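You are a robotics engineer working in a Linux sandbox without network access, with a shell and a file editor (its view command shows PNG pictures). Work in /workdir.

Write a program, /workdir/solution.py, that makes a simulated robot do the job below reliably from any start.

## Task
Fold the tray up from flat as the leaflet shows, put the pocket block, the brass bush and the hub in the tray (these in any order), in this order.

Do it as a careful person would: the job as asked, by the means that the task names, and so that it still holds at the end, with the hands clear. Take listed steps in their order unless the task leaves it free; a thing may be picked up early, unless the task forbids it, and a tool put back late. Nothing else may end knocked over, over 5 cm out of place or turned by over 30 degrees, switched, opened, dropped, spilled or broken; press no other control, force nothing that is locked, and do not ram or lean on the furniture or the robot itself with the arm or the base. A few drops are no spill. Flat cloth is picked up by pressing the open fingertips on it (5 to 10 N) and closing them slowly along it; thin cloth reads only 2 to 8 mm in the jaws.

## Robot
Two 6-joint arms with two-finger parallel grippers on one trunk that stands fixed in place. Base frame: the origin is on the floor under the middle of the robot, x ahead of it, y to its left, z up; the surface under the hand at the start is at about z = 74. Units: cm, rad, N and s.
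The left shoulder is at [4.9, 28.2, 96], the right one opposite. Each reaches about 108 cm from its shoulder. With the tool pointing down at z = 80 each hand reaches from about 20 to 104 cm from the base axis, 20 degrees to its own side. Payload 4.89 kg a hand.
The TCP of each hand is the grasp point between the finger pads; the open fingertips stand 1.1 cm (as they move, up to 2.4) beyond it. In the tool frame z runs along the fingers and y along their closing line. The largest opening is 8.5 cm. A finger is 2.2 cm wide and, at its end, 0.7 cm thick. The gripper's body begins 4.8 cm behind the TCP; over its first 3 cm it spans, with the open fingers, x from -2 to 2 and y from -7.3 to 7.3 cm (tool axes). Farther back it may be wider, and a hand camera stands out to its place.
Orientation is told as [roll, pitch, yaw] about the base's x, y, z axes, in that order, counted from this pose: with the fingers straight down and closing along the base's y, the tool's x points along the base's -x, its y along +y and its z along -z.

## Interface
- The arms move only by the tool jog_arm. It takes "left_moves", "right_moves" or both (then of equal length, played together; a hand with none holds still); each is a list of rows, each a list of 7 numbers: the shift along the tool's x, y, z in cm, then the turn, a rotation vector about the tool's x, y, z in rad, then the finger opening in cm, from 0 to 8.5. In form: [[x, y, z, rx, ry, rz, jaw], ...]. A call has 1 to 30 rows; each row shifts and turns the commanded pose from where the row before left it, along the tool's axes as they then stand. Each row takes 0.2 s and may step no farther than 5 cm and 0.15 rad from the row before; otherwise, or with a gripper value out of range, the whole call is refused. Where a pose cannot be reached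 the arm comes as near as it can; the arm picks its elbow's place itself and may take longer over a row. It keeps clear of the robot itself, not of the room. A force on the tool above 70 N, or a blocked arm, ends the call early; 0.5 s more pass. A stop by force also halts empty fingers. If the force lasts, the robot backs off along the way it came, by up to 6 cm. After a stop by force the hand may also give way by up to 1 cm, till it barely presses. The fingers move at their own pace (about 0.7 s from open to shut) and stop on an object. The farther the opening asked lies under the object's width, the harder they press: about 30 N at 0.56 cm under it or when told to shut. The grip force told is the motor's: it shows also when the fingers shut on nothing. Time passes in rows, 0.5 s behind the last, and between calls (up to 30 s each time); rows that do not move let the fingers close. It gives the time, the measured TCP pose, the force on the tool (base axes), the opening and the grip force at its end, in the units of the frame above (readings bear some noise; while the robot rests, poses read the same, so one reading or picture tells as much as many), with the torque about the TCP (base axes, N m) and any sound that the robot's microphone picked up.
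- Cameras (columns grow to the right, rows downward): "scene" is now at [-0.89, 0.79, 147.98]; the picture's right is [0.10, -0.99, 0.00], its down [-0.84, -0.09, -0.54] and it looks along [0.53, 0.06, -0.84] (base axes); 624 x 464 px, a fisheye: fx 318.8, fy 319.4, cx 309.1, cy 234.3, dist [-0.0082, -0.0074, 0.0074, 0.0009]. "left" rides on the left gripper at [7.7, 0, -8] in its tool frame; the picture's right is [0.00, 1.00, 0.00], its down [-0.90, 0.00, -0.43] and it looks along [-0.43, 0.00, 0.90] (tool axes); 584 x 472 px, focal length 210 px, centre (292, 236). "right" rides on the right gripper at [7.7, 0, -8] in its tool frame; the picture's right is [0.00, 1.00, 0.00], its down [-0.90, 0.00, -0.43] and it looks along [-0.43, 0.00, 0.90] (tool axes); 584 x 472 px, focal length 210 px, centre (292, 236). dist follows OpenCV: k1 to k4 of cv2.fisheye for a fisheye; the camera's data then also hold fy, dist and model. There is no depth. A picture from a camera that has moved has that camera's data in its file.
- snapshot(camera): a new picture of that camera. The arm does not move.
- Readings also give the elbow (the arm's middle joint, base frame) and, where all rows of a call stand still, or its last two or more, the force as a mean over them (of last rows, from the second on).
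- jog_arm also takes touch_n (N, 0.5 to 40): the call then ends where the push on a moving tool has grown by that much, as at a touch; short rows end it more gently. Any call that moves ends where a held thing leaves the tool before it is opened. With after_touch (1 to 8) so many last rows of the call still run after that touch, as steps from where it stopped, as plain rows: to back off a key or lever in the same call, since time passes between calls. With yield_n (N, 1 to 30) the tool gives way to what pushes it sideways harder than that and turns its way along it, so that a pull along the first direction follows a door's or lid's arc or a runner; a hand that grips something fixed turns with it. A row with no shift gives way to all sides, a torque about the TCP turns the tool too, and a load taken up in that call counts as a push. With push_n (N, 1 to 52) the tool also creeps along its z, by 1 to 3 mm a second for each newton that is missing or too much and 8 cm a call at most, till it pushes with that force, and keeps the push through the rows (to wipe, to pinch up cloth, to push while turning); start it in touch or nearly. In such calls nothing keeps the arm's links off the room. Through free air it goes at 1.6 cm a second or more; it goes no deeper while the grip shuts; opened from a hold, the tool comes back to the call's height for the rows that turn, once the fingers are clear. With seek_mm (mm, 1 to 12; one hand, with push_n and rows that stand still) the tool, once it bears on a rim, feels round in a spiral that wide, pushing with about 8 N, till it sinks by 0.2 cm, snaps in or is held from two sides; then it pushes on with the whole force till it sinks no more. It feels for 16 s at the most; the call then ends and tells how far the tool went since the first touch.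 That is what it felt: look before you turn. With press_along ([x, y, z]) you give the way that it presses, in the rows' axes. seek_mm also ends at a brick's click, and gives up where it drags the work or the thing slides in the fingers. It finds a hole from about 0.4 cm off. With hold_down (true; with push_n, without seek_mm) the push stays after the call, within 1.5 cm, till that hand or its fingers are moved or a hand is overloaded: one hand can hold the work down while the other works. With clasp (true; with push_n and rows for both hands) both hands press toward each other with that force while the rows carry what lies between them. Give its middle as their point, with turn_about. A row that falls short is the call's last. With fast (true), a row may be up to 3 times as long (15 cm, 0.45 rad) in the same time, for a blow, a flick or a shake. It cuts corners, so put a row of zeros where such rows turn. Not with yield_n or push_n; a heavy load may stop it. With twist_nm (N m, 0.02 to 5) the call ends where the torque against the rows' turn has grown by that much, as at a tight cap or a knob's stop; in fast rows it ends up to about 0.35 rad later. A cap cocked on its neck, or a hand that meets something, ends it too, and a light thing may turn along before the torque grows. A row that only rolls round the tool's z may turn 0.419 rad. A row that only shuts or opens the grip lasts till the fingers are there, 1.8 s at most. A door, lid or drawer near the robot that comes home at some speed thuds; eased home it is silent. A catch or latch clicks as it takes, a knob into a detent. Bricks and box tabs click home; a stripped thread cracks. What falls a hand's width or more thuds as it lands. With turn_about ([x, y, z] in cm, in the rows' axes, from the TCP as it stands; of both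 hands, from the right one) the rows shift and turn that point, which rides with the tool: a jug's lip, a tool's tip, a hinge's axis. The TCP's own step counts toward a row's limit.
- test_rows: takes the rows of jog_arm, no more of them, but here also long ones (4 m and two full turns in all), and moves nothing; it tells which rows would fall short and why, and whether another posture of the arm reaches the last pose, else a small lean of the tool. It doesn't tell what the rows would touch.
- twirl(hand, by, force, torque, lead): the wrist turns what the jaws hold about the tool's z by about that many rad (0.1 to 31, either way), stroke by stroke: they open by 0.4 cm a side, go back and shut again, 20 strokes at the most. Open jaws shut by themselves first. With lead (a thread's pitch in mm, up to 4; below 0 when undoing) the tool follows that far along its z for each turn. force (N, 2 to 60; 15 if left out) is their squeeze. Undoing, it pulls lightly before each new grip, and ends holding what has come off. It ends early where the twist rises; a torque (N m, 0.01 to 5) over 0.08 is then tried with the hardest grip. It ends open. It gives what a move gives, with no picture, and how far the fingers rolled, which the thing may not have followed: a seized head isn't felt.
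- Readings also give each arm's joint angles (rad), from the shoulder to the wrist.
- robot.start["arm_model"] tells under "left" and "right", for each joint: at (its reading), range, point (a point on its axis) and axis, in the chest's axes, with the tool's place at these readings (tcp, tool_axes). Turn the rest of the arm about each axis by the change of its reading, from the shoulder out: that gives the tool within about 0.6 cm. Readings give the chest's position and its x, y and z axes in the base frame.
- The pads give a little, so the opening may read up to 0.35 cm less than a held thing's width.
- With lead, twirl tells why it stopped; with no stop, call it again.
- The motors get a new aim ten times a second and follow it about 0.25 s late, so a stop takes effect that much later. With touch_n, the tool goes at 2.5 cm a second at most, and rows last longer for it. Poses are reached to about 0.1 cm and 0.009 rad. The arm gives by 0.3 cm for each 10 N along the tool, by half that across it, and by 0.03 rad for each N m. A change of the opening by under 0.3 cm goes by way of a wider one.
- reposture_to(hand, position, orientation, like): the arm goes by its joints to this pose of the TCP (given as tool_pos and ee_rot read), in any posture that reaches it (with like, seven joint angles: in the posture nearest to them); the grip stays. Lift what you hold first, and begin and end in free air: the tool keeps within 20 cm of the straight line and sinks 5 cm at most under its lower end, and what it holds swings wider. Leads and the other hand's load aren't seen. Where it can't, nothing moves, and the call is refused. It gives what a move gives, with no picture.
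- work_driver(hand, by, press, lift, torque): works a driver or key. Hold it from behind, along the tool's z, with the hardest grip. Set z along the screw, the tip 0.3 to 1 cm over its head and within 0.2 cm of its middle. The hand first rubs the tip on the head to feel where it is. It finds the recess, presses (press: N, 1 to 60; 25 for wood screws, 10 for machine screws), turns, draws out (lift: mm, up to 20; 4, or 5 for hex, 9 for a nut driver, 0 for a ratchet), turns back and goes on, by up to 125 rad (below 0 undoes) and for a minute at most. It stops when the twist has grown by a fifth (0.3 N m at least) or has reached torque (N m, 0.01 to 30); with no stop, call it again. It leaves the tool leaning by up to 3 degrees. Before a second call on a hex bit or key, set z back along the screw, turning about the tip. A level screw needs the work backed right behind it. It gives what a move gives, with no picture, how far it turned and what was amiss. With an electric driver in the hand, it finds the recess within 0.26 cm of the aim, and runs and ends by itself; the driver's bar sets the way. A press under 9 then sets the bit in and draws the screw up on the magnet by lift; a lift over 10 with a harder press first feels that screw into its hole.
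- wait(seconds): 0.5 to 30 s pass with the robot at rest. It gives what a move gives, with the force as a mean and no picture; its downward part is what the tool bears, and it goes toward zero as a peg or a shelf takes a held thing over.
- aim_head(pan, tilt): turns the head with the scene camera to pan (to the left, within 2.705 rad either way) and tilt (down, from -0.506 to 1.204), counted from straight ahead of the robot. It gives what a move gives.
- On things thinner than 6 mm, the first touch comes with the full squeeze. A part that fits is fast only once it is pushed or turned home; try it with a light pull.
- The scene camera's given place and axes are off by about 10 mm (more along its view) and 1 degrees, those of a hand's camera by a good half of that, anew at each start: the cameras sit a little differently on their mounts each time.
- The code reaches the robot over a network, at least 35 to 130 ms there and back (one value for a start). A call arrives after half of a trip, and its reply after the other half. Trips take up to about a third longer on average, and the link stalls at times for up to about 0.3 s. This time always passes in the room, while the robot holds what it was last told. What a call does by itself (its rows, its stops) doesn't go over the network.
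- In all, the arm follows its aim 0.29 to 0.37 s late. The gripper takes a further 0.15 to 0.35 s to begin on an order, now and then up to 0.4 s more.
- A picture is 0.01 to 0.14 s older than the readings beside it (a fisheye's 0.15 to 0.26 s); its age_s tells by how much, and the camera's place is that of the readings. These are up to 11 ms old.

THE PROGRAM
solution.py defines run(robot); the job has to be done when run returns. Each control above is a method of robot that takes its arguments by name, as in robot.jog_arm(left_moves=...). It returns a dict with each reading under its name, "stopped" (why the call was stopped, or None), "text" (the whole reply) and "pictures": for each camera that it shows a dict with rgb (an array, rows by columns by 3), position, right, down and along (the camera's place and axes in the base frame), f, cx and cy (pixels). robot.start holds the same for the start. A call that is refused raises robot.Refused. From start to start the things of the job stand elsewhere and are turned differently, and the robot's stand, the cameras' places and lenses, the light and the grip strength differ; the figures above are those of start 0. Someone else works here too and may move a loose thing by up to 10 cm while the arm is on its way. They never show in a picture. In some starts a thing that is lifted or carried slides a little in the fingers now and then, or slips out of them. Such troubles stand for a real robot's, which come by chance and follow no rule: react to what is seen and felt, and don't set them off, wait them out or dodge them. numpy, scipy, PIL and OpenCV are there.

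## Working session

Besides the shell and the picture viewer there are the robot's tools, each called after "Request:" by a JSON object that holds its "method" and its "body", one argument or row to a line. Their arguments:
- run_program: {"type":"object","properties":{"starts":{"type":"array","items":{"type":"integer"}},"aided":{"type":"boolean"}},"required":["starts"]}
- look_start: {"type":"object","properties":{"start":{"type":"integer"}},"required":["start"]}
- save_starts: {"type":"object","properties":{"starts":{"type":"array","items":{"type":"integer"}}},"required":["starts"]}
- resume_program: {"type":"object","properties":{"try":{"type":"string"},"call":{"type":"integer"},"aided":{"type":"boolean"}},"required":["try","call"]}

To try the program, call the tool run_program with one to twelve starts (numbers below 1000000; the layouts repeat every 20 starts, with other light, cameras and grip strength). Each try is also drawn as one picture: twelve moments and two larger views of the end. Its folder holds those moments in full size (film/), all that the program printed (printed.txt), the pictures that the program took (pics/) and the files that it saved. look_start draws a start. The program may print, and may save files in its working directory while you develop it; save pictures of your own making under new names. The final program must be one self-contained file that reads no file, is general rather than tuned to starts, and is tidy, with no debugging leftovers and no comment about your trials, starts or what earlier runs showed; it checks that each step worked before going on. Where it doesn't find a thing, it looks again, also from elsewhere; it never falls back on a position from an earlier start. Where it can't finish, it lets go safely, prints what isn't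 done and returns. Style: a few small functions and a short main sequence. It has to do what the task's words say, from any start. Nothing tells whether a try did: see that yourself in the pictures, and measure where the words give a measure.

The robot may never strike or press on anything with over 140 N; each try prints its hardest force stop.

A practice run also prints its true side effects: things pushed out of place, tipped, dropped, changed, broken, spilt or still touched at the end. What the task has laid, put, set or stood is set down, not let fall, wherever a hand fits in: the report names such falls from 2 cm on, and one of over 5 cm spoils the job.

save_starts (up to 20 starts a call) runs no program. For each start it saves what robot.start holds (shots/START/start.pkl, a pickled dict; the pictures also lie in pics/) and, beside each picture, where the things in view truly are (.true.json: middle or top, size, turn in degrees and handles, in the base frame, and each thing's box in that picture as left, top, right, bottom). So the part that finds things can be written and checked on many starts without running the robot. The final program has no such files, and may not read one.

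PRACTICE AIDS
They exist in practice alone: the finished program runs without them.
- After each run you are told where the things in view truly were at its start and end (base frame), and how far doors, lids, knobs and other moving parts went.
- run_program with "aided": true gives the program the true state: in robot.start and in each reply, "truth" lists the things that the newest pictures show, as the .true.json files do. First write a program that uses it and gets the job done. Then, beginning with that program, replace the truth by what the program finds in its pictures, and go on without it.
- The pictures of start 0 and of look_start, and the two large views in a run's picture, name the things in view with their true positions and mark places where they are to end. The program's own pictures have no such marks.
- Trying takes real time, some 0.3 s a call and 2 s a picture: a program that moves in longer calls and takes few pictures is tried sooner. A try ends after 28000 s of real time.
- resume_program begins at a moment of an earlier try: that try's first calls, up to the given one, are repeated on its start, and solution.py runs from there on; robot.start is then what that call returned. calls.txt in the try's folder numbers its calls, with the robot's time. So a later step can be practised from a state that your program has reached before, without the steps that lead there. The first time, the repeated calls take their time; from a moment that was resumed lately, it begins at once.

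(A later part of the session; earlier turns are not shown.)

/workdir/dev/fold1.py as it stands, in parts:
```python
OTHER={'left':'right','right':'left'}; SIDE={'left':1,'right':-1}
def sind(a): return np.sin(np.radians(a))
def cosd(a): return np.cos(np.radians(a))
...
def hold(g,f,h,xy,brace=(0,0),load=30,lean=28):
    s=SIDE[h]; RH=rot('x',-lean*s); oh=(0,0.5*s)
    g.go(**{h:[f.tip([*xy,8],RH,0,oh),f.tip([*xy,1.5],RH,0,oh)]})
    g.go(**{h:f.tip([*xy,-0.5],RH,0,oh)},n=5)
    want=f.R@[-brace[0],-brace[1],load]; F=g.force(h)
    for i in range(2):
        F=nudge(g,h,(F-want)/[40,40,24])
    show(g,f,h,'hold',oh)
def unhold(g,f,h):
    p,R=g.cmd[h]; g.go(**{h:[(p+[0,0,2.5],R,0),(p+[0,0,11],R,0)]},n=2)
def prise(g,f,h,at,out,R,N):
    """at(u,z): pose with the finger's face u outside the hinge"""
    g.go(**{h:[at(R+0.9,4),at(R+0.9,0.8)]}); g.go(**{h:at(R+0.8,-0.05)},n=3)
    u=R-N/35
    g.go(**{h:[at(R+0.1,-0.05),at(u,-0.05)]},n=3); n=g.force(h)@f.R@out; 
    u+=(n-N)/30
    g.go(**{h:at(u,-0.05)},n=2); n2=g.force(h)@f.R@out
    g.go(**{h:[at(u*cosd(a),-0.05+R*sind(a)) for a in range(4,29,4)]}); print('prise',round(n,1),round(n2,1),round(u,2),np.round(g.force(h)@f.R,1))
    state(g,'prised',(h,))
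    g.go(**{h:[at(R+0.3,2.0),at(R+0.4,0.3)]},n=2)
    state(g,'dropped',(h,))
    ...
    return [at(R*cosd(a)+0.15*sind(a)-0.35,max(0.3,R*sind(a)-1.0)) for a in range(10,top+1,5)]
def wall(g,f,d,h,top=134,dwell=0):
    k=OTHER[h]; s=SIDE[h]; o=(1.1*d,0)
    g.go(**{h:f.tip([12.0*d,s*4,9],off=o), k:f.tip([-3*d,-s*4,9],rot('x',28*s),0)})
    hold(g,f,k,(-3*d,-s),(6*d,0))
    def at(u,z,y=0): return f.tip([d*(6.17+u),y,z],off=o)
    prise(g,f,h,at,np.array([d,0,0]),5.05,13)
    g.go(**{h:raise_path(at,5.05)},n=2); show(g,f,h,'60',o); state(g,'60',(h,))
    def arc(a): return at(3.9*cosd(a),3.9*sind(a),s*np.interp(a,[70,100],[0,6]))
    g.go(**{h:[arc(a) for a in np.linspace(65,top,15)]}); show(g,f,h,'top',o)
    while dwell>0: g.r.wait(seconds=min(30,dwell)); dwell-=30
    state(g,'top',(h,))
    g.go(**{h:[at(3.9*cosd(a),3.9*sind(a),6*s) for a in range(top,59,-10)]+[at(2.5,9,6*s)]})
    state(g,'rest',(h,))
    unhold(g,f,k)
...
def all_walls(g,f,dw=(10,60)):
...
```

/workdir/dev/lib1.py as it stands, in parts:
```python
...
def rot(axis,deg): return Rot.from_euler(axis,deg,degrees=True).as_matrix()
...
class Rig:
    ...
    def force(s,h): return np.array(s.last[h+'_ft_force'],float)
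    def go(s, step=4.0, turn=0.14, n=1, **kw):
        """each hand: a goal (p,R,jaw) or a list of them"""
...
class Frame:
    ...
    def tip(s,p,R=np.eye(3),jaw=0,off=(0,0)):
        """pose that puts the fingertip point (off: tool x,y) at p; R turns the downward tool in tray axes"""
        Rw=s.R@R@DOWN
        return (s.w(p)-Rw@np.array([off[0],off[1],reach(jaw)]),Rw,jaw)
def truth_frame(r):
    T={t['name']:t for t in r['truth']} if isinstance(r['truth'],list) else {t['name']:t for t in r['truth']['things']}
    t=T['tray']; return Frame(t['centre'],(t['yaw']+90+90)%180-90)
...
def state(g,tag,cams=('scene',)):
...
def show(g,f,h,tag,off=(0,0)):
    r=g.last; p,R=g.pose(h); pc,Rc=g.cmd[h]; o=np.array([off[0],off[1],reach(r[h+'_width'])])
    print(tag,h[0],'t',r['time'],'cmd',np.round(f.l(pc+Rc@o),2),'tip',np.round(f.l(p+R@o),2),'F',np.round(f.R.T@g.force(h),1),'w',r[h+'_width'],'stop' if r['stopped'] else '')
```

Request:
{"method": "run_program", "body": {
  "starts": [0],
  "aided": true
}}

```text
start 0: the program ran to its end; ended at 238 s after 107 calls; force stops 0; side effects: despatch is still touched; picture: runs/012_start0/film.png
truly, at the start (base frame, cm): tray middle [62.6, 6.7, 74.1], turned -107.0 degrees; pocket block middle [63.9, 34.2, 75.1], turned -90.0 degrees; tray inside top [63.0, 6.6, 74.3], turned -107.0 degrees; brass bush middle [76.1, -9.9, 75.6], turned 118.0 degrees; hub middle [62.8, -21.3, 75.3], turned 105.0 degrees; tray left front ear middle [58.3, 21.9, 74.1], turned to 0.0 degrees (shut 90.0, open 0.0); tray left wall top middle [67.4, 22.3, 74.1], turned to 0.0 degrees (shut 90.0, open 0.0); tray left inner wall middle [68.2, 25.0, 74.1], turned to 0.0 degrees (shut 90.0, open 0.0); tray left outer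 wall middle [66.5, 19.5, 74.1], turned to 0.0 degrees (shut 90.0, open 0.0); tray right inner wall middle [57.0, -11.6, 74.1], turned to 0.0 degrees (shut 90.0, open 0.0); tray right back ear middle [66.9, -8.4, 74.1], turned to 0.0 degrees (shut 90.0, open 0.0); tray right wall top middle [57.8, -8.8, 74.1], turned to 0.0 degrees (shut 90.0, open 0.0); tray left back ear middle [74.7, 16.8, 74.1], turned to 0.0 degrees (shut 90.0, open 0.0); tray right outer wall middle [58.7, -6.1, 74.1], turned to 0.0 degrees (shut 90.0, open 0.0); tray front wall middle [54.3, 9.3, 74.1], turned to 0.0 degrees (shut 90.0, open 0.0); tray back wall middle [70.9, 4.2, 74.1], turned to 0.0 degrees (shut 90.0, open 0.0)
truly, at the end (base frame, cm): tray middle [62.6, 6.6, 74.1], turned -108.0 degrees; pocket block middle [63.9, 34.2, 75.1], turned -90.0 degrees; tray inside top [63.0, 6.5, 74.3], turned -108.0 degrees; brass bush middle [76.1, -9.9, 75.6], turned 118.0 degrees; hub middle [62.8, -21.3, 75.3], turned 105.0 degrees; tray left front ear middle [61.9, 18.4, 77.2], turned to 78.2 degrees (shut 90.0, open 0.0); tray right front ear middle [55.2, -2.7, 77.1], turned to 76.5 degrees (shut 90.0, open 0.0); tray right outer wall middle [58.5, -6.1, 74.2], turned to 0.1 degrees (shut 90.0, open 0.0); tray left outer wall middle [66.6, 19.4, 74.1], turned to 0.0 degrees (shut 90.0, open 0.0); tray front wall middle [56.1, 8.7, 76.6], turned to 75.8 degrees (shut 90.0, open 0.0); tray right wall top middle [57.7, -8.9, 74.2], turned to -0.0 degrees (shut 90.0, open 0.0); tray left wall top middle [67.5, 22.2, 74.2], turned to 0.3 degrees (shut 90.0, open 0.0); tray right back ear middle [66.6, -8.5, 75.0], turned to -1.5 degrees (shut 90.0, open 0.0); tray back wall middle [70.7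, 4.1, 75.1], turned to 22.7 degrees (shut 90.0, open 0.0); tray left back ear middle [74.6, 16.7, 75.0], turned to -1.1 degrees (shut 90.0, open 0.0); tray left inner wall middle [68.2, 24.3, 75.8], turned to 41.4 degrees (shut 90.0, open 0.0)
truly, parts that move: tray left front ear turns from 90 (shut) to 0 (open) degrees: 0 at the start, 0 to 151.7 on the way, 78.2 at the end; tray left wall top turns from 90 (shut) to 0 (open) degrees: 0 at the start, -0.5 to 13.3 on the way, 0.3 at the end; tray left inner wall turns from 90 (shut) to 0 (open) degrees: 0 at the start, 0 to 81.7 on the way, 41.4 at the end; tray left outer wall turns from 90 (shut) to 0 (open) degrees: 0 at the start, -0.2 to 0 on the way, 0 at the end; tray right inner wall turns from 90 (shut) to 0 (open) degrees: 0 at the start, 0 to 0 on the way, -0 at the end; tray right back ear turns from 90 (shut) to 0 (open) degrees: 0 at the start, -1.6 to 0 on the way, -1.5 at the end; tray right wall top turns from 90 (shut) to 0 (open) degrees: 0 at the start, 0 to 0 on the way, -0 at the end; tray left back ear turns from 90 (shut) to 0 (open) degrees: 0 at the start, -1.6 to 0 on the way, -1.1 at the end
.7, 74.1] -107.0 0 F=77.9 B=2.3
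60 r t 67.0 cmd [8.47 0.   3.37] tip [ 9.19 -0.07  4.08] F [15.1 -0.8  9.6] w 0.0 
## 60 tray [62.5, 6.7, 74.1] -107.0 0 F=77.9 B=51.5
top r t 70.8 cmd [ 3.46 -6.    2.81] tip [ 3.39 -6.13  2.79] F [-0.7  0.4 -0.3] w 0.0 
## top tray [62.7, 6.7, 74.1] -107.0 0 F=77.9 B=30.7
## rest tray [62.7, 6.7, 74.1] -107.0 0 F=77.9 B=30.7
hold r t 144.2 cmd [-0.09 -3.09 -0.82] tip [ 0.12 -3.04  0.12] F [ 1.1 -0.3 16.9] w 0.0 
## ears tray [62.6, 6.7, 74.1] -107.0 0 F=74.5 B=22.6 lfe=78.3 lbe=-1.6
hold l t 175.2 cmd [-0.11  2.95 -0.75] tip [-0.04  3.01  0.11] F [-2.2 -2.5 21.6] w 0.0 
## ears tray [62.6, 6.7, 74.1] -107.0 0 F=75.8 B=22.6 lfe=78.2 lbe=-1.1 rfe=76.6 rbe=-1.6
hold r t 208.8 cmd [-0.09 -6.   -1.3 ] tip [ 0.01 -5.96  0.08] F [-4.  -3.1 30. ] w 0.0 
CALL MARK 208.8
prise 9.3 11.9 4.49 [-0.3 10.2  2.5]
## prised tray [62.5, 6.7, 74.1] -107.0 0 F=75.8 B=22.6 lfe=78.2 rfe=76.6 rbe=-1.6 lt=13.3 li=13.2
## dropped tray [62.6, 6.7, 74.1] -107.0 0 F=75.8 B=22.7 lfe=78.2 lbe=-1.1 rfe=76.6 rbe=-1.5
60 l t 224.5 cmd [-0.   18.78  3.16] tip [ 0.11 19.47  3.96] F [-4.5 16.4 16.3] w 0.0 
## 60 tray [62.6, 6.6, 74.1] -108.0 0 F=75.8 B=22.7 lfe=78.2 lbe=-1.1 rfe=76.5 rbe=-1.5 lt=1.8 li=49.5
85 l t 226.3 cmd [-0.   16.91  3.59] tip [ 0.08 17.13  4.91] F [-5.1  5.9 28.1] w 0.0 
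## 85 tray [62.6, 6.6, 74.1] -108.0 0 F=75.8 B=22.7 lfe=78.2 lbe=-1.1 rfe=76.5 rbe=-1.5 li=81.7
sw30 l t 228.4 cmd [-0.   14.38  6.16] tip [-0.03 14.44  6.1 ] F [0.8 0.  0.9] w 0.0 
## sw tray [62.6, 6.6, 74.1] -108.0 0 F=75.8 B=22.7 lfe=78.2 lbe=-1.1 rfe=76.5 rbe=-1.5 li=41.4
sw60 l t 230.5 cmd [-0.   10.91  7.12] tip [ 0.01 10.88  7.07] F [-0.3  1.2 -0.1] w 0.0 
## sw tray [62.6, 6.6, 74.1] -108.0 0 F=75.8 B=22.7 lfe=78.2 lbe=-1.1 rfe=76.5 rbe=-1.5 li=41.4
sw90 l t 232.5 cmd [-0.    7.41  6.21] tip [0.02 7.42 6.2 ] F [ 0.1 -0.8  0.1] w 0.0 
## sw tray [62.6, 6.6, 74.1] -108.0 0 F=75.8 B=22.7 lfe=78.2 lbe=-1.1 rfe=76.5 rbe=-1.5 li=41.4
z5.2 l t 234.2 cmd [-0.   6.5  5.2] tip [-0.07  6.46  5.2 ] F [ 0.1 -0.3 -0.2] w 0.0 
## dn tray [62.6, 6.6, 74.1] -108.0 0 F=75.8 B=22.7 lfe=78.2 lbe=-1.1 rfe=76.5 rbe=-1.5 li=41.4
z4.2 l t 235.8 cmd [-0.   6.5  4.2] tip [-0.    6.54  4.23] F [-0.6  0.2  0.1] w 0.0 
## dn tray [62.6, 6.6, 74.1] -108.0 0 F=75.8 B=22.7 lfe=78.2 lbe=-1.1 rfe=76.5 rbe=-1.5 li=41.4
z3.2 l t 237.5 cmd [-0.   6.5  3.2] tip [0.08 6.55 3.23] F [ 0.4 -0.7 -0.5] w 0.0 
## dn tray [62.6, 6.6, 74.1] -108.0 0 F=75.8 B=22.7 lfe=78.2 lbe=-1.1 rfe=76.5 rbe=-1.5 li=41.4
```

```bash
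cd /workdir; cut -c1-200 runs/012_start0/printed.txt | head -14
```

```text
hold r t 8.3 cmd [ 2.67 -1.09 -1.33] tip [ 3.07 -1.    0.09] F [ 4.2 -1.7 26.1] w 0.0 
prise 11.2 12.0 4.62 [-13.6   1.5   0.5]
## prised tray [62.6, 6.7, 74.1] -107.0 0 F=23.4
## dropped tray [62.6, 6.7, 74.1] -107.0 0 F=5.6
60 l t 23.1 cmd [-8.47  0.    3.37] tip [-9.12  0.03  3.9 ] F [-22.7   0.8  18.8] w 0.0 
## 60 tray [62.8, 6.7, 74.1] -107.0 0 F=52.8
top l t 26.9 cmd [-3.46  6.    2.81] tip [-3.65  5.89  2.94] F [-5.3 -2.   1.8] w 0.0 
## top tray [62.8, 6.7, 74.1] -107.0 0 F=131.9
## rest tray [62.8, 6.7, 74.1] -107.0 0 F=78.0
hold l t 51.4 cmd [-3.02  1.   -1.21] tip [-3.    1.12  0.1 ] F [-8.7 -0.3 32. ] w 0.0 
prise 8.0 10.4 4.51 [-0.1 -0.6  0.1]
## prised tray [62.5, 6.7, 74.1] -107.0 0 F=77.9 B=2.3
## dropped tray [62.5, 6.7, 74.1] -107.0 0 F=77.9 B=2.3
60 r t 67.0 cmd [8.47 0.   3.37] tip [ 9.19 -0.07  4.08] F [15.1 -0.8  9.6] w 0.0 
```

```bash
cd /workdir; python3 - <<'E'
s=open('dev/fold1.py').read()
a=s.index('def prise('); b=s.index('def wall(')
s=s[:a]+'''def prise(g,f,h,at,out,R,N,top=50):
    """at(u,z): pose with the finger's face u outside the hinge"""
    for attempt in range(4):
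        g.go(**{h:[at(R+0.9,4.5),at(R+0.9,0.8)]}); g.go(**{h:at(R+0.8,-0.12)},n=3)
        u=R-N/35
        g.go(**{h:[at(R+0.1,-0.12),at(u,-0.12)]},n=3); n=g.force(h)@f.R@out; 
        u+=np.clip((n-N)/28,-0.4,0.4)
        g.go(**{h:at(u,-0.12)},n=2); n2=g.force(h)@f.R@out; show(g,f,h,'  edge')
        g.go(**{h:[at(u*cosd(a),(u+0.15)*sind(a)) for a in np.linspace(0,top,6)[1:]]}); F=g.force(h)@f.R
        rad=F@out*cosd(top)+F[2]*sind(top)
        print('prise',round(n,1),round(n2,1),round(u,2),np.round(F,1),round(rad,1))
        state(g,'prised',(h,))
        g.go(**{h:[at(R*cosd(a)+0.5,R*sind(a)) for a in (top-8,top-20)]+[at(R+0.5,1.5)]})
        state(g,'dropped',(h,))
        if rad>5: return
def raise_path(at,R,top=85):
    return [at(R*cosd(a)+0.15*sind(a)-0.25,R*sind(a)-1.1) for a in range(20,top+1,5)]
'''+s[b:]
s=s.replace("prise(g,f,h,at,np.array([d,0,0]),5.05,13)\n","prise(g,f,h,at,np.array([d,0,0]),5.05,15)\n    g.go(**{h:at(5.5,0.6)})\n").replace("raise_path(at,5.05)},n=2); show(g,f,h,'60',o); state(g,'60',(h,))","raise_path(at,5.05)}); show(g,f,h,'85',o); state(g,'85',(h,))")
s=s.replace("s*np.interp(a,[70,100],[0,6])","s*np.interp(a,[90,115],[0,6])").replace("np.linspace(65,top,15)","np.linspace(90,top,12)")
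s+='''def chain(b,t,phi,r):
    return np.array([5.1*cosd(b)+0.65*cosd(b+t)+r*cosd(phi),0.15+5.1*sind(b)+0.65*sind(b+t)+r*sind(phi)])
def flap(g,f,h):
    s=SIDE[h]; k=OTHER[h]; o=(-1.1,0); C=(h,k); RY=rot('z',-90*s)
    def at(u,z): return f.tip([0,s*(16.6+u),z],RY,off=o)
    g.go(**{h:at(5.5,9),k:f.tip([0,-s*6,9],rot('x',28*s))})
    hold(g,f,k,(0,-s*6),(0,4*s))
    print('CALL MARK',g.last['time'])
    prise(g,f,h,at,np.array([0,s,0]),4.8,11,58)
    def face(b,t,phi):
        n=np.array([sind(phi),-cosd(phi)])
        p=chain(b,t,phi,4.8)+0.15*n-[0.15,1.2] if phi<90 else chain(b,t,phi,3.6)+0.05*n
        return at(p[0]-5.75,p[1])
    def path(*keys): return [face(*(np.array(a)+(np.array(b)-a)*i/5)) for a,b in zip(keys,keys[1:]) for i in range(1,6)]
    g.go(**{h:at(5.2,0.7)})
    K=[(0,0,24),(8,5,52),(45,5,90),(90,10,135),(91,45,165)]
    for a,b in zip(K,K[1:]):
        g.go(**{h:path(a,b)},n=2); show(g,f,h,str(b),o); state(g,str(b),C)
    print('CALL MARK 2',g.last['time'])
def tuck(g,f,h):
    s=SIDE[h]; k=OTHER[h]; C=(h,k)
    def inner(p,j,yaw=0): return f.tip([0,s*(10.85+p[0]),p[1]],rot('z',yaw),j,(0,-s*j/2))
    def pt(t,phi): return chain(91,t,phi,3.4)+0.1*np.array([sind(phi),-cosd(phi)])
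    p=pt(45,165)+[0.4,0.1]
    g.go(**{h:inner(p,0)},turn=0.12); show(g,f,h,'turned'); state(g,'turned',C)
    g.go(**{h:[inner(p,j) for j in (1,2,3,4,5,6.5)]},n=2); show(g,f,h,'open',(0,-s*3.25)); state(g,'open',C)
    for t,phi in ((60,180),(80,200),(90,225)):
        g.go(**{h:inner(pt(t,phi),6.5)},n=4); show(g,f,h,f'dn{phi}',(0,-s*3.25)); state(g,'dn',C)
    g.go(**{h:[inner(pt(90,225),j) for j in (5.8,5.1,4.4,3.7)]},n=2); show(g,f,h,'closed',(0,-s*1.85)); state(g,'closed',C)
    for phi in (235,245,255,265,275):
        p=pt(90,phi); j=0.2-p[0]
        g.go(**{h:inner(p,j)},n=4); show(g,f,h,f'in{phi}',(0,-s*j/2)); state(g,f"in grip {g.last[h+'_gripper_force']}",C)
        print([l for l in g.last['text'].split('\\n') if 'sound' in l or 'click' in l])
    p,R=g.cmd[h]
    g.go(**{h:(p,R,0)},n=4); show(g,f,h,'shut'); print(g.last['text'].split('\\n')[-2:],g.last.keys()-g.r.start.keys()); state(g,'shut',C)
    g.go(**{h:(p,R,4)},n=4); state(g,'opened',C)
    g.go(**{h:(p+[0,0,8],R,4)},n=4); unhold(g,f,k); state(g,'up',C)
'''
open('dev/fold1.py','w').write(s)
E
cat dev/lib1.py dev/fold1.py > solution.py;  cat >> solution.py <<'E'
def run(robot):
    g=Rig(robot); f=truth_frame(robot.start)
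    all_walls(g,f)
    flap(g,f,'left')
E
```

```text
(no output)
```

Request:
{"method": "run_program", "body": {
  "starts": [0],
  "aided": true
}}

```text
start 0: the program ran to its end; ended at 229 s after 98 calls; force stops 0; side effects: despatch is still touched; despatch left inner is still touched; picture: runs/013_start0/film.png
truly, at the start (base frame, cm): tray middle [62.6, 6.7, 74.1], turned -107.0 degrees; pocket block middle [63.9, 34.2, 75.1], turned -90.0 degrees; tray inside top [63.0, 6.6, 74.3], turned -107.0 degrees; brass bush middle [76.1, -9.9, 75.6], turned 118.0 degrees; hub middle [62.8, -21.3, 75.3], turned 105.0 degrees; tray left front ear middle [58.3, 21.9, 74.1], turned to 0.0 degrees (shut 90.0, open 0.0); tray left wall top middle [67.4, 22.3, 74.1], turned to 0.0 degrees (shut 90.0, open 0.0); tray left inner wall middle [68.2, 25.0, 74.1], turned to 0.0 degrees (shut 90.0, open 0.0); tray left outer wall middle [66.5, 19.5, 74.1], turned to 0.0 degrees (shut 90.0, open 0.0); tray right inner wall middle [57.0, -11.6, 74.1], turned to 0.0 degrees (shut 90.0, open 0.0); tray right back ear middle [66.9, -8.4, 74.1], turned to 0.0 degrees (shut 90.0, open 0.0); tray right wall top middle [57.8, -8.8, 74.1], turned to 0.0 degrees (shut 90.0, open 0.0); tray left back ear middle [74.7, 16.8, 74.1], turned to 0.0 degrees (shut 90.0, open 0.0); tray right outer wall middle [58.7, -6.1, 74.1], turned to 0.0 degrees (shut 90.0, open 0.0); tray front wall middle [54.3, 9.3, 74.1], turned to 0.0 degrees (shut 90.0, open 0.0); tray back wall middle [70.9, 4.2, 74.1], turned to 0.0 degrees (shut 90.0, open 0.0)
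truly, at the end (base frame, cm): tray middle [62.6, 6.6, 74.1], turned -107.0 degrees; pocket block middle [63.9, 34.2, 75.1], turned -90.0 degrees; tray inside top [63.0, 6.5, 74.3], turned -107.0 degrees; brass bush middle [76.1, -9.9, 75.6], turned 118.0 degrees; hub middle [62.8, -21.3, 75.3], turned 105.0 degrees; tray left inner wall middle [64.9, 14.2, 80.4], turned to 59.0 degrees (shut 90.0, open 0.0); tray left wall top middle [65.7, 16.7, 79.6], turned to 16.7 degrees (shut 90.0, open 0.0); tray right back ear middle [63.3, -5.2, 77.2], turned to 77.0 degrees (shut 90.0, open 0.0); tray right front ear middle [55.3, -2.8, 77.2], turned to 76.0 degrees (shut 90.0, open 0.0); tray left outer wall middle [65.7, 16.9, 76.7], turned to 92.2 degrees (shut 90.0, open 0.0); tray right outer wall middle [58.6, -6.2, 74.1], turned to 0.0 degrees (shut 90.0, open 0.0); tray left front ear middle [61.6, 17.5, 77.2], turned to 97.5 degrees (shut 90.0, open 0.0); tray left back ear middle [69.6, 15.1, 77.2], turned to 97.3 degrees (shut 90.0, open 0.0); tray front wall middle [56.1, 8.6, 76.6], turned to 75.5 degrees (shut 90.0, open 0.0); tray back wall middle [69.1, 4.6, 76.6], turned to 75.0 degrees (shut 90.0, open 0.0); tray right wall top middle [57.8, -9.0, 74.2], turned to -0.0 degrees (shut 90.0, open 0.0)
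truly, parts that move: tray left front ear turns from 90 (shut) to 0 (open) degrees: 0 at the start, 0 to 151.4 on the way, 97.5 at the end; tray left wall top turns from 90 (shut) to 0 (open) degrees: 0 at the start, 0 to 16.7 on the way, 16.7 at the end; tray left inner wall turns from 90 (shut) to 0 (open) degrees: 0 at the start, 0 to 59 on the way, 59 at the end; tray left outer wall turns from 90 (shut) to 0 (open) degrees: 0 at the start, -0.1 to 92.2 on the way, 92.2 at the end; tray right inner wall turns from 90 (shut) to 0 (open) degrees: 0 at the start, 0 to 0 on the way, -0 at the end; tray right back ear turns from 90 (shut) to 0 (open) degrees: 0 at the start, 0 to 154.2 on the way, 77 at the end; tray right wall top turns from 90 (shut) to 0 (open) degrees: 0 at the start, 0 to 0 on the way, -0 at the end; tray left back ear turns from 90 (shut) to 0 (open) degrees: 0 at the start, 0 to 150.2 on the way, 97.3 at the end
0 cmd [-3.46  6.    2.81] tip [-3.67  5.88  2.9 ] F [-4.2 -2.7  2.4] w 0.0 
## top tray [62.7, 6.7, 74.1] -107.0 0 F=133.8
## rest tray [62.7, 6.7, 74.1] -107.0 0 F=79.2
hold l t 49.5 cmd [-3.04  0.96 -1.03] tip [-2.99  1.09  0.08] F [-7.8 -1.4 28.8] w 0.0 
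  edge r t 56.2 cmd [11.71 -0.   -0.12] tip [12.23 -0.11  0.02] F [13.4  1.5  2.4] w 0.0 
prise 9.8 13.4 4.44 [12.1 -0.6  4.9] 11.5
## prised tray [62.5, 6.7, 74.1] -107.0 0 F=79.2 B=46.9
## dropped tray [62.5, 6.7, 74.1] -107.0 0 F=79.2 B=19.0
85 r t 63.9 cmd [ 6.51 -0.    3.93] tip [ 6.59 -0.07  4.11] F [ 4.1 -1.1  1.3] w 0.0 
## 85 tray [62.5, 6.7, 74.1] -107.0 0 F=79.2 B=85.3
top r t 67.1 cmd [ 3.46 -6.    2.81] tip [ 3.62 -6.03  3.  ] F [3.6 2.  3. ] w 0.0 
## top tray [62.5, 6.7, 74.1] -108.0 0 F=79.1 B=132.9
## rest tray [62.5, 6.7, 74.1] -108.0 0 F=79.1 B=79.0
hold r t 141.7 cmd [-0.14 -3.12 -0.81] tip [ 0.05 -3.1   0.12] F [ 0.7 -0.8 17.7] w 0.0 
## ears tray [62.5, 6.7, 74.1] -108.0 0 F=76.1 B=75.8 lfe=77.8 lbe=77.2
hold l t 172.8 cmd [-0.18  2.91 -0.76] tip [-0.01  2.99  0.13] F [-1.4  0.1 21. ] w 0.0 
## ears tray [62.5, 6.6, 74.1] -108.0 0 F=76.6 B=75.8 lfe=77.8 lbe=77.2 rfe=76.8 rbe=79.6
hold r t 207.2 cmd [-0.13 -5.95 -1.24] tip [-0.03 -6.06  0.12] F [-2.2 -4.5 29.2] w 0.0 
CALL MARK 207.2
  edge l t 213.0 cmd [ 0.   22.11 -0.12] tip [-0.04 22.47  0.02] F [-0.6 10.7  4.8] w 0.0 
prise 9.0 10.7 4.41 [-3.3  9.4  8.1] 11.9
## prised tray [62.6, 6.6, 74.1] -107.0 0 F=76.5 B=75.7 lfe=77.8 lbe=77.2 rfe=76.2 rbe=77.2 li=46.7
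## dropped tray [62.6, 6.6, 74.1] -107.0 0 F=76.5 B=75.7 lfe=77.8 lbe=77.2 rfe=76.2 rbe=77.2 li=20.0
(8, 5, 52) l t 220.1 cmd [-0.   19.46  3.5 ] tip [-0.02 19.55  3.53] F [-0.2  2.6  0.1] w 0.0 
## (8, 5, 52) tray [62.6, 6.6, 74.1] -107.0 0 F=76.5 B=75.7 lfe=77.8 lbe=77.1 rfe=76.1 rbe=77.1 lo=2.6 lt=10.4 li=39.4
(45, 5, 90) l t 222.9 cmd [-0.   14.92  7.85] tip [-0.15 14.95  7.87] F [0.  2.  0.4] w 0.0 
## (45, 5, 90) tray [62.6, 6.6, 74.1] -107.0 0 F=76.5 B=75.7 lfe=77.8 lbe=77.1 rfe=76.0 rbe=77.1 lo=37.9 lt=13.6 li=43.5
(90, 10, 135) l t 226.1 cmd [-0.    8.23  8.47] tip [-0.02  8.17  8.56] F [-0.4  1.1  1.6] w 0.0 
## (90, 10, 135) tray [62.6, 6.6, 74.1] -107.0 0 F=75.6 B=75.1 lfe=87.9 lbe=87.8 rfe=76.0 rbe=77.0 lo=84.5 lt=13.1 li=42.9
(91, 45, 165) l t 228.9 cmd [-0.    6.83  6.68] tip [-0.02  6.83  6.78] F [-1.4  1.   2.7] w 0.0 
## (91, 45, 165) tray [62.6, 6.6, 74.1] -107.0 0 F=75.5 B=75.0 lfe=97.5 lbe=97.3 rfe=76.0 rbe=77.0 lo=92.2 lt=16.7 li=59.0
CALL MARK 2 228.9
```

```bash
cd /workdir && ls && cat dev/lib1.py && cat dev/fold1.py && tail -40 solution.py
```

```text
dev
mine
pics
runs
shots
solution.py
start0
truth_tab.py
import numpy as np, cv2
np.set_printoptions(suppress=True)
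from scipy.spatial.transform import Rotation as Rot
DOWN = np.diag([-1.0, 1.0, -1.0])
HANDS=('left','right')
def rpy(r,p,y): return Rot.from_euler('xyz',[r,p,y]).as_matrix()@DOWN
def rot(axis,deg): return Rot.from_euler(axis,deg,degrees=True).as_matrix()
def reach(j): return np.interp(j,[0,2.07,4,5.46,7.06,8.5],[2.38,2.40,2.25,2.01,1.61,1.08])
class Rig:
    def __init__(s, robot):
        s.r=robot; s.last=robot.start; s.cmd={}; s.jaw={}
        for h in HANDS:
            s.cmd[h]=s.pose(h); s.jaw[h]=min(8.5,max(0,s.last[h+'_width']))
    def pose(s,h):
        return np.array(s.last[h+'_tool_pos'],float), rpy(*s.last[h+'_ee_rot'])
    def force(s,h): return np.array(s.last[h+'_ft_force'],float)
    def go(s, step=4.0, turn=0.14, n=1, **kw):
        """each hand: a goal (p,R,jaw) or a list of them"""
        goals={h:kw.pop(h) for h in HANDS if h in kw}
        goals={h:(w if isinstance(w,list) else [w]) for h,w in goals.items()}
        rows={h:[] for h in goals}; track={h:[s.cmd[h]] for h in goals}
        for k in range(max(len(w) for w in goals.values())):
            m=n
            now={h:w[min(k,len(w)-1)] for h,w in goals.items()}
            for h,(p,R,j) in now.items():
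                p0,R0=track[h][-1]
                m=max(m,int(np.ceil(np.linalg.norm(np.array(p)-p0)/step)),int(np.ceil(Rot.from_matrix(R0.T@R).magnitude()/turn)))
            for h,(p,R,j) in now.items():
                p0,R0=track[h][-1]; rv=Rot.from_matrix(R0.T@R).as_rotvec()/m; d=(np.array(p)-p0)/m
                for i in range(m):
                    pc,Rc=track[h][-1]
                    rows[h].append([float(x) for x in (*(Rc.T@d),*rv,j)])
                    track[h].append((pc+d,Rc@Rot.from_rotvec(rv).as_matrix()))
        N=len(next(iter(rows.values())))
        for i in range(0,N,30):
            s.last=s.r.jog_arm(**{h+'_moves':rows[h][i:i+30] for h in rows},**kw)
            e=min(N,i+30)
            for h in rows: s.cmd[h]=track[h][e]; s.jaw[h]=rows[h][e-1][6]
            if s.last['stopped']:
                if 'as much as was asked' not in s.last['stopped']: print('STOP',s.last['stopped'])
                for h in rows:
                    p,R=s.pose(h); best=None
                    for a,b in zip(track[h][i:e],track[h][i+1:e+1]):
                        d=b[0]-a[0]; t=np.clip((p-a[0])@d/max(d@d,1e-9),0,1); q=a[0]+t*d
                        err=np.linalg.norm(p-q)+5*Rot.from_matrix(R.T@a[1]).magnitude()
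                        if best is None or err<best[0]: best=(err,q,a[1]@Rot.from_rotvec(t*Rot.from_matrix(a[1].T@b[1]).as_rotvec()).as_matrix())
                    s.cmd[h]=best[1:]
                break
        if 'short' in s.last['text']: print('SHORT',[l for l in s.last['text'].split('\n') if 'short' in l])
        return s.last
class Frame:
    def __init__(s,c,yaw): s.o=np.array([c[0],c[1],74.0]); s.R=rot('z',yaw); s.yaw=yaw
    def w(s,p): return s.o+s.R@np.array(p,float)
    def l(s,p): return s.R.T@(np.array(p,float)-s.o)
    def tip(s,p,R=np.eye(3),jaw=0,off=(0,0)):
        """pose that puts the fingertip point (off: tool x,y) at p; R turns the downward tool in tray axes"""
        Rw=s.R@R@DOWN
        return (s.w(p)-Rw@np.array([off[0],off[1],reach(jaw)]),Rw,jaw)
def truth_frame(r):
    T={t['name']:t for t in r['truth']} if isinstance(r['truth'],list) else {t['name']:t for t in r['truth']['things']}
    t=T['tray']; return Frame(t['centre'],(t['yaw']+90+90)%180-90)
SHORT={'front wall':'F','back wall':'B','left front ear':'lfe','left back ear':'lbe','right front ear':'rfe','right back ear':'rbe','left outer wall':'lo','left wall top':'lt','left inner wall':'li','right outer wall':'ro','right wall top':'rt','right inner wall':'ri'}
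def state(g,tag,cams=('scene',)):
    T={}
    for c in cams:
        r=g.r.snapshot(camera=c)
        tr=r.get('truth',[])
        T.update({t['name']:t for t in (tr if isinstance(tr,list) else tr['things'])})
    t=T.get('tray',{})
    print('##',tag,'tray',t.get('centre'),t.get('yaw'),t.get('tilt'),' '.join(f"{v}={T['tray '+k]['now']}" for k,v in SHORT.items() if 'tray '+k in T and abs(T['tray '+k]['now'])>0.9))
    return T
def show(g,f,h,tag,off=(0,0)):
    r=g.last; p,R=g.pose(h); pc,Rc=g.cmd[h]; o=np.array([off[0],off[1],reach(r[h+'_width'])])
    print(tag,h[0],'t',r['time'],'cmd',np.round(f.l(pc+Rc@o),2),'tip',np.round(f.l(p+R@o),2),'F',np.round(f.R.T@g.force(h),1),'w',r[h+'_width'],'stop' if r['stopped'] else '')
OTHER={'left':'right','right':'left'}; SIDE={'left':1,'right':-1}
def sind(a): return np.sin(np.radians(a))
def cosd(a): return np.cos(np.radians(a))
def still(g,h,n=3):
    g.go(**{h:(*g.cmd[h],g.jaw[h])},n=n); return g.force(h)
def nudge(g,h,d):
    p,R=g.cmd[h]; q=(p+d,R,g.jaw[h]); g.go(**{h:[q,q,q,q]}); return g.force(h)
def hold(g,f,h,xy,brace=(0,0),load=30,lean=28):
    s=SIDE[h]; RH=rot('x',-lean*s); oh=(0,0.5*s)
    g.go(**{h:[f.tip([*xy,8],RH,0,oh),f.tip([*xy,1.5],RH,0,oh)]})
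    g.go(**{h:f.tip([*xy,-0.5],RH,0,oh)},n=5)
    want=f.R@[-brace[0],-brace[1],load]; F=g.force(h)
    for i in range(2):
        F=nudge(g,h,(F-want)/[40,40,24])
    show(g,f,h,'hold',oh)
def unhold(g,f,h):
    p,R=g.cmd[h]; g.go(**{h:[(p+[0,0,2.5],R,0),(p+[0,0,11],R,0)]},n=2)
def prise(g,f,h,at,out,R,N,top=50):
    """at(u,z): pose with the finger's face u outside the hinge"""
    for attempt in range(4):
        g.go(**{h:[at(R+0.9,4.5),at(R+0.9,0.8)]}); g.go(**{h:at(R+0.8,-0.12)},n=3)
        u=R-N/35
        g.go(**{h:[at(R+0.1,-0.12),at(u,-0.12)]},n=3); n=g.force(h)@f.R@out; 
        u+=np.clip((n-N)/28,-0.4,0.4)
        g.go(**{h:at(u,-0.12)},n=2); n2=g.force(h)@f.R@out; show(g,f,h,'  edge')
        g.go(**{h:[at(u*cosd(a),(u+0.15)*sind(a)) for a in np.linspace(0,top,6)[1:]]}); F=g.force(h)@f.R
        rad=F@out*cosd(top)+F[2]*sind(top)
        print('prise',round(n,1),round(n2,1),round(u,2),np.round(F,1),round(rad,1))
        state(g,'prised',(h,))
        g.go(**{h:[at(R*cosd(a)+0.5,R*sind(a)) for a in (top-8,top-20)]+[at(R+0.5,1.5)]})
        state(g,'dropped',(h,))
        if rad>5: return
def raise_path(at,R,top=85):
    return [at(R*cosd(a)+0.15*sind(a)-0.25,R*sind(a)-1.1) for a in range(20,top+1,5)]
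def wall(g,f,d,h,top=134,dwell=0):
    k=OTHER[h]; s=SIDE[h]; o=(1.1*d,0)
    g.go(**{h:f.tip([12.0*d,s*4,9],off=o), k:f.tip([-3*d,-s*4,9],rot('x',28*s),0)})
    hold(g,f,k,(-3*d,-s),(6*d,0))
    def at(u,z,y=0): return f.tip([d*(6.17+u),y,z],off=o)
    prise(g,f,h,at,np.array([d,0,0]),5.05,15)
    g.go(**{h:at(5.5,0.6)})
    g.go(**{h:raise_path(at,5.05)}); show(g,f,h,'85',o); state(g,'85',(h,))
    def arc(a): return at(3.9*cosd(a),3.9*sind(a),s*np.interp(a,[90,115],[0,6]))
    g.go(**{h:[arc(a) for a in np.linspace(90,top,12)]}); show(g,f,h,'top',o)
    while dwell>0: g.r.wait(seconds=min(30,dwell)); dwell-=30
    state(g,'top',(h,))
    g.go(**{h:[at(3.9*cosd(a),3.9*sind(a),6*s) for a in range(top,59,-10)]+[at(2.5,9,6*s)]})
    state(g,'rest',(h,))
    unhold(g,f,k)
def ear(g,f,d,h,top=150):
    s=SIDE[h]
    def arc(e,r=4.0,z=1.5):
        u=np.array([-d*sind(e),s*cosd(e)]); n=np.array([-d*cosd(e),-s*sind(e)])
        c=np.array([d*6.6,s*10.5])+r*u-n*(0.15+abs(n[0])*1.1+abs(n[1])*0.65)
        return f.tip([*c,z])
    g.go(**{h:[f.tip([d*10.0,s*14.3,8]),f.tip([d*10.0,s*14.3,1.5])]})
    g.go(**{h:[arc(e) for e in np.linspace(-10,top,24)]},step=0.9)
    g.go(**{h:[arc(e) for e in np.linspace(top,55,10)]+[arc(55,z=8)]})
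def all_walls(g,f,dw=(10,60)):
    wall(g,f,-1,'left',dwell=dw[0])
    g.go(left=f.tip([-3,14,10]),right=f.tip([3,-14,10]))
    wall(g,f,1,'right',dwell=dw[1])
    for h in HANDS:
        s=SIDE[h]; k=OTHER[h]
        g.go(**{h:f.tip([0,s*14,9]),k:f.tip([0,-s*4,9],rot('x',28*s))})
        hold(g,f,k,(0,-s*3),load=20)
        for d in (-1,1): ear(g,f,d,h)
        state(g,'ears',(h,))
        unhold(g,f,k)
def chain(b,t,phi,r):
    return np.array([5.1*cosd(b)+0.65*cosd(b+t)+r*cosd(phi),0.15+5.1*sind(b)+0.65*sind(b+t)+r*sind(phi)])
def flap(g,f,h):
    s=SIDE[h]; k=OTHER[h]; o=(-1.1,0); C=(h,k); RY=rot('z',-90*s)
    def at(u,z): return f.tip([0,s*(16.6+u),z],RY,off=o)
    g.go(**{h:at(5.5,9),k:f.tip([0,-s*6,9],rot('x',28*s))})
    hold(g,f,k,(0,-s*6),(0,4*s))
    print('CALL MARK',g.last['time'])
    prise(g,f,h,at,np.array([0,s,0]),4.8,11,58)
    def face(b,t,phi):
        n=np.array([sind(phi),-cosd(phi)])
        p=chain(b,t,phi,4.8)+0.15*n-[0.15,1.2] if phi<90 else chain(b,t,phi,3.6)+0.05*n
        return at(p[0]-5.75,p[1])
    def path(*keys): return [face(*(np.array(a)+(np.array(b)-a)*i/5)) for a,b in zip(keys,keys[1:]) for i in range(1,6)]
    g.go(**{h:at(5.2,0.7)})
    K=[(0,0,24),(8,5,52),(45,5,90),(90,10,135),(91,45,165)]
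    for a,b in zip(K,K[1:]):
        g.go(**{h:path(a,b)},n=2); show(g,f,h,str(b),o); state(g,str(b),C)
    print('CALL MARK 2',g.last['time'])
def tuck(g,f,h):
    s=SIDE[h]; k=OTHER[h]; C=(h,k)
    def inner(p,j,yaw=0): return f.tip([0,s*(10.85+p[0]),p[1]],rot('z',yaw),j,(0,-s*j/2))
    def pt(t,phi): return chain(91,t,phi,3.4)+0.1*np.array([sind(phi),-cosd(phi)])
    p=pt(45,165)+[0.4,0.1]
    g.go(**{h:inner(p,0)},turn=0.12); show(g,f,h,'turned'); state(g,'turned',C)
    g.go(**{h:[inner(p,j) for j in (1,2,3,4,5,6.5)]},n=2); show(g,f,h,'open',(0,-s*3.25)); state(g,'open',C)
    for t,phi in ((60,180),(80,200),(90,225)):
        g.go(**{h:inner(pt(t,phi),6.5)},n=4); show(g,f,h,f'dn{phi}',(0,-s*3.25)); state(g,'dn',C)
    g.go(**{h:[inner(pt(90,225),j) for j in (5.8,5.1,4.4,3.7)]},n=2); show(g,f,h,'closed',(0,-s*1.85)); state(g,'closed',C)
    for phi in (235,245,255,265,275):
        p=pt(90,phi); j=0.2-p[0]
        g.go(**{h:inner(p,j)},n=4); show(g,f,h,f'in{phi}',(0,-s*j/2)); state(g,f"in grip {g.last[h+'_gripper_force']}",C)
        print([l for l in g.last['text'].split('\n') if 'sound' in l or 'click' in l])
    p,R=g.cmd[h]
    g.go(**{h:(p,R,0)},n=4); show(g,f,h,'shut'); print(g.last['text'].split('\n')[-2:],g.last.keys()-g.r.start.keys()); state(g,'shut',C)
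    g.go(**{h:(p,R,4)},n=4); state(g,'opened',C)
    g.go(**{h:(p+[0,0,8],R,4)},n=4); unhold(g,f,k); state(g,'up',C)
    return np.array([5.1*cosd(b)+0.65*cosd(b+t)+r*cosd(phi),0.15+5.1*sind(b)+0.65*sind(b+t)+r*sind(phi)])
def flap(g,f,h):
    s=SIDE[h]; k=OTHER[h]; o=(-1.1,0); C=(h,k); RY=rot('z',-90*s)
    def at(u,z): return f.tip([0,s*(16.6+u),z],RY,off=o)
    g.go(**{h:at(5.5,9),k:f.tip([0,-s*6,9],rot('x',28*s))})
    hold(g,f,k,(0,-s*6),(0,4*s))
    print('CALL MARK',g.last['time'])
    prise(g,f,h,at,np.array([0,s,0]),4.8,11,58)
    def face(b,t,phi):
        n=np.array([sind(phi),-cosd(phi)])
        p=chain(b,t,phi,4.8)+0.15*n-[0.15,1.2] if phi<90 else chain(b,t,phi,3.6)+0.05*n
        return at(p[0]-5.75,p[1])
    def path(*keys): return [face(*(np.array(a)+(np.array(b)-a)*i/5)) for a,b in zip(keys,keys[1:]) for i in range(1,6)]
    g.go(**{h:at(5.2,0.7)})
    K=[(0,0,24),(8,5,52),(45,5,90),(90,10,135),(91,45,165)]
    for a,b in zip(K,K[1:]):
        g.go(**{h:path(a,b)},n=2); show(g,f,h,str(b),o); state(g,str(b),C)
    print('CALL MARK 2',g.last['time'])
def tuck(g,f,h):
    s=SIDE[h]; k=OTHER[h]; C=(h,k)
    def inner(p,j,yaw=0): return f.tip([0,s*(10.85+p[0]),p[1]],rot('z',yaw),j,(0,-s*j/2))
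    def pt(t,phi): return chain(91,t,phi,3.4)+0.1*np.array([sind(phi),-cosd(phi)])
    p=pt(45,165)+[0.4,0.1]
    g.go(**{h:inner(p,0)},turn=0.12); show(g,f,h,'turned'); state(g,'turned',C)
    g.go(**{h:[inner(p,j) for j in (1,2,3,4,5,6.5)]},n=2); show(g,f,h,'open',(0,-s*3.25)); state(g,'open',C)
    for t,phi in ((60,180),(80,200),(90,225)):
        g.go(**{h:inner(pt(t,phi),6.5)},n=4); show(g,f,h,f'dn{phi}',(0,-s*3.25)); state(g,'dn',C)
    g.go(**{h:[inner(pt(90,225),j) for j in (5.8,5.1,4.4,3.7)]},n=2); show(g,f,h,'closed',(0,-s*1.85)); state(g,'closed',C)
    for phi in (235,245,255,265,275):
        p=pt(90,phi); j=0.2-p[0]
        g.go(**{h:inner(p,j)},n=4); show(g,f,h,f'in{phi}',(0,-s*j/2)); state(g,f"in grip {g.last[h+'_gripper_force']}",C)
        print([l for l in g.last['text'].split('\n') if 'sound' in l or 'click' in l])
    p,R=g.cmd[h]
    g.go(**{h:(p,R,0)},n=4); show(g,f,h,'shut'); print(g.last['text'].split('\n')[-2:],g.last.keys()-g.r.start.keys()); state(g,'shut',C)
    g.go(**{h:(p,R,4)},n=4); state(g,'opened',C)
    g.go(**{h:(p+[0,0,8],R,4)},n=4); unhold(g,f,k); state(g,'up',C)
def run(robot):
    g=Rig(robot); f=truth_frame(robot.start)
    all_walls(g,f)
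    flap(g,f,'left')
```

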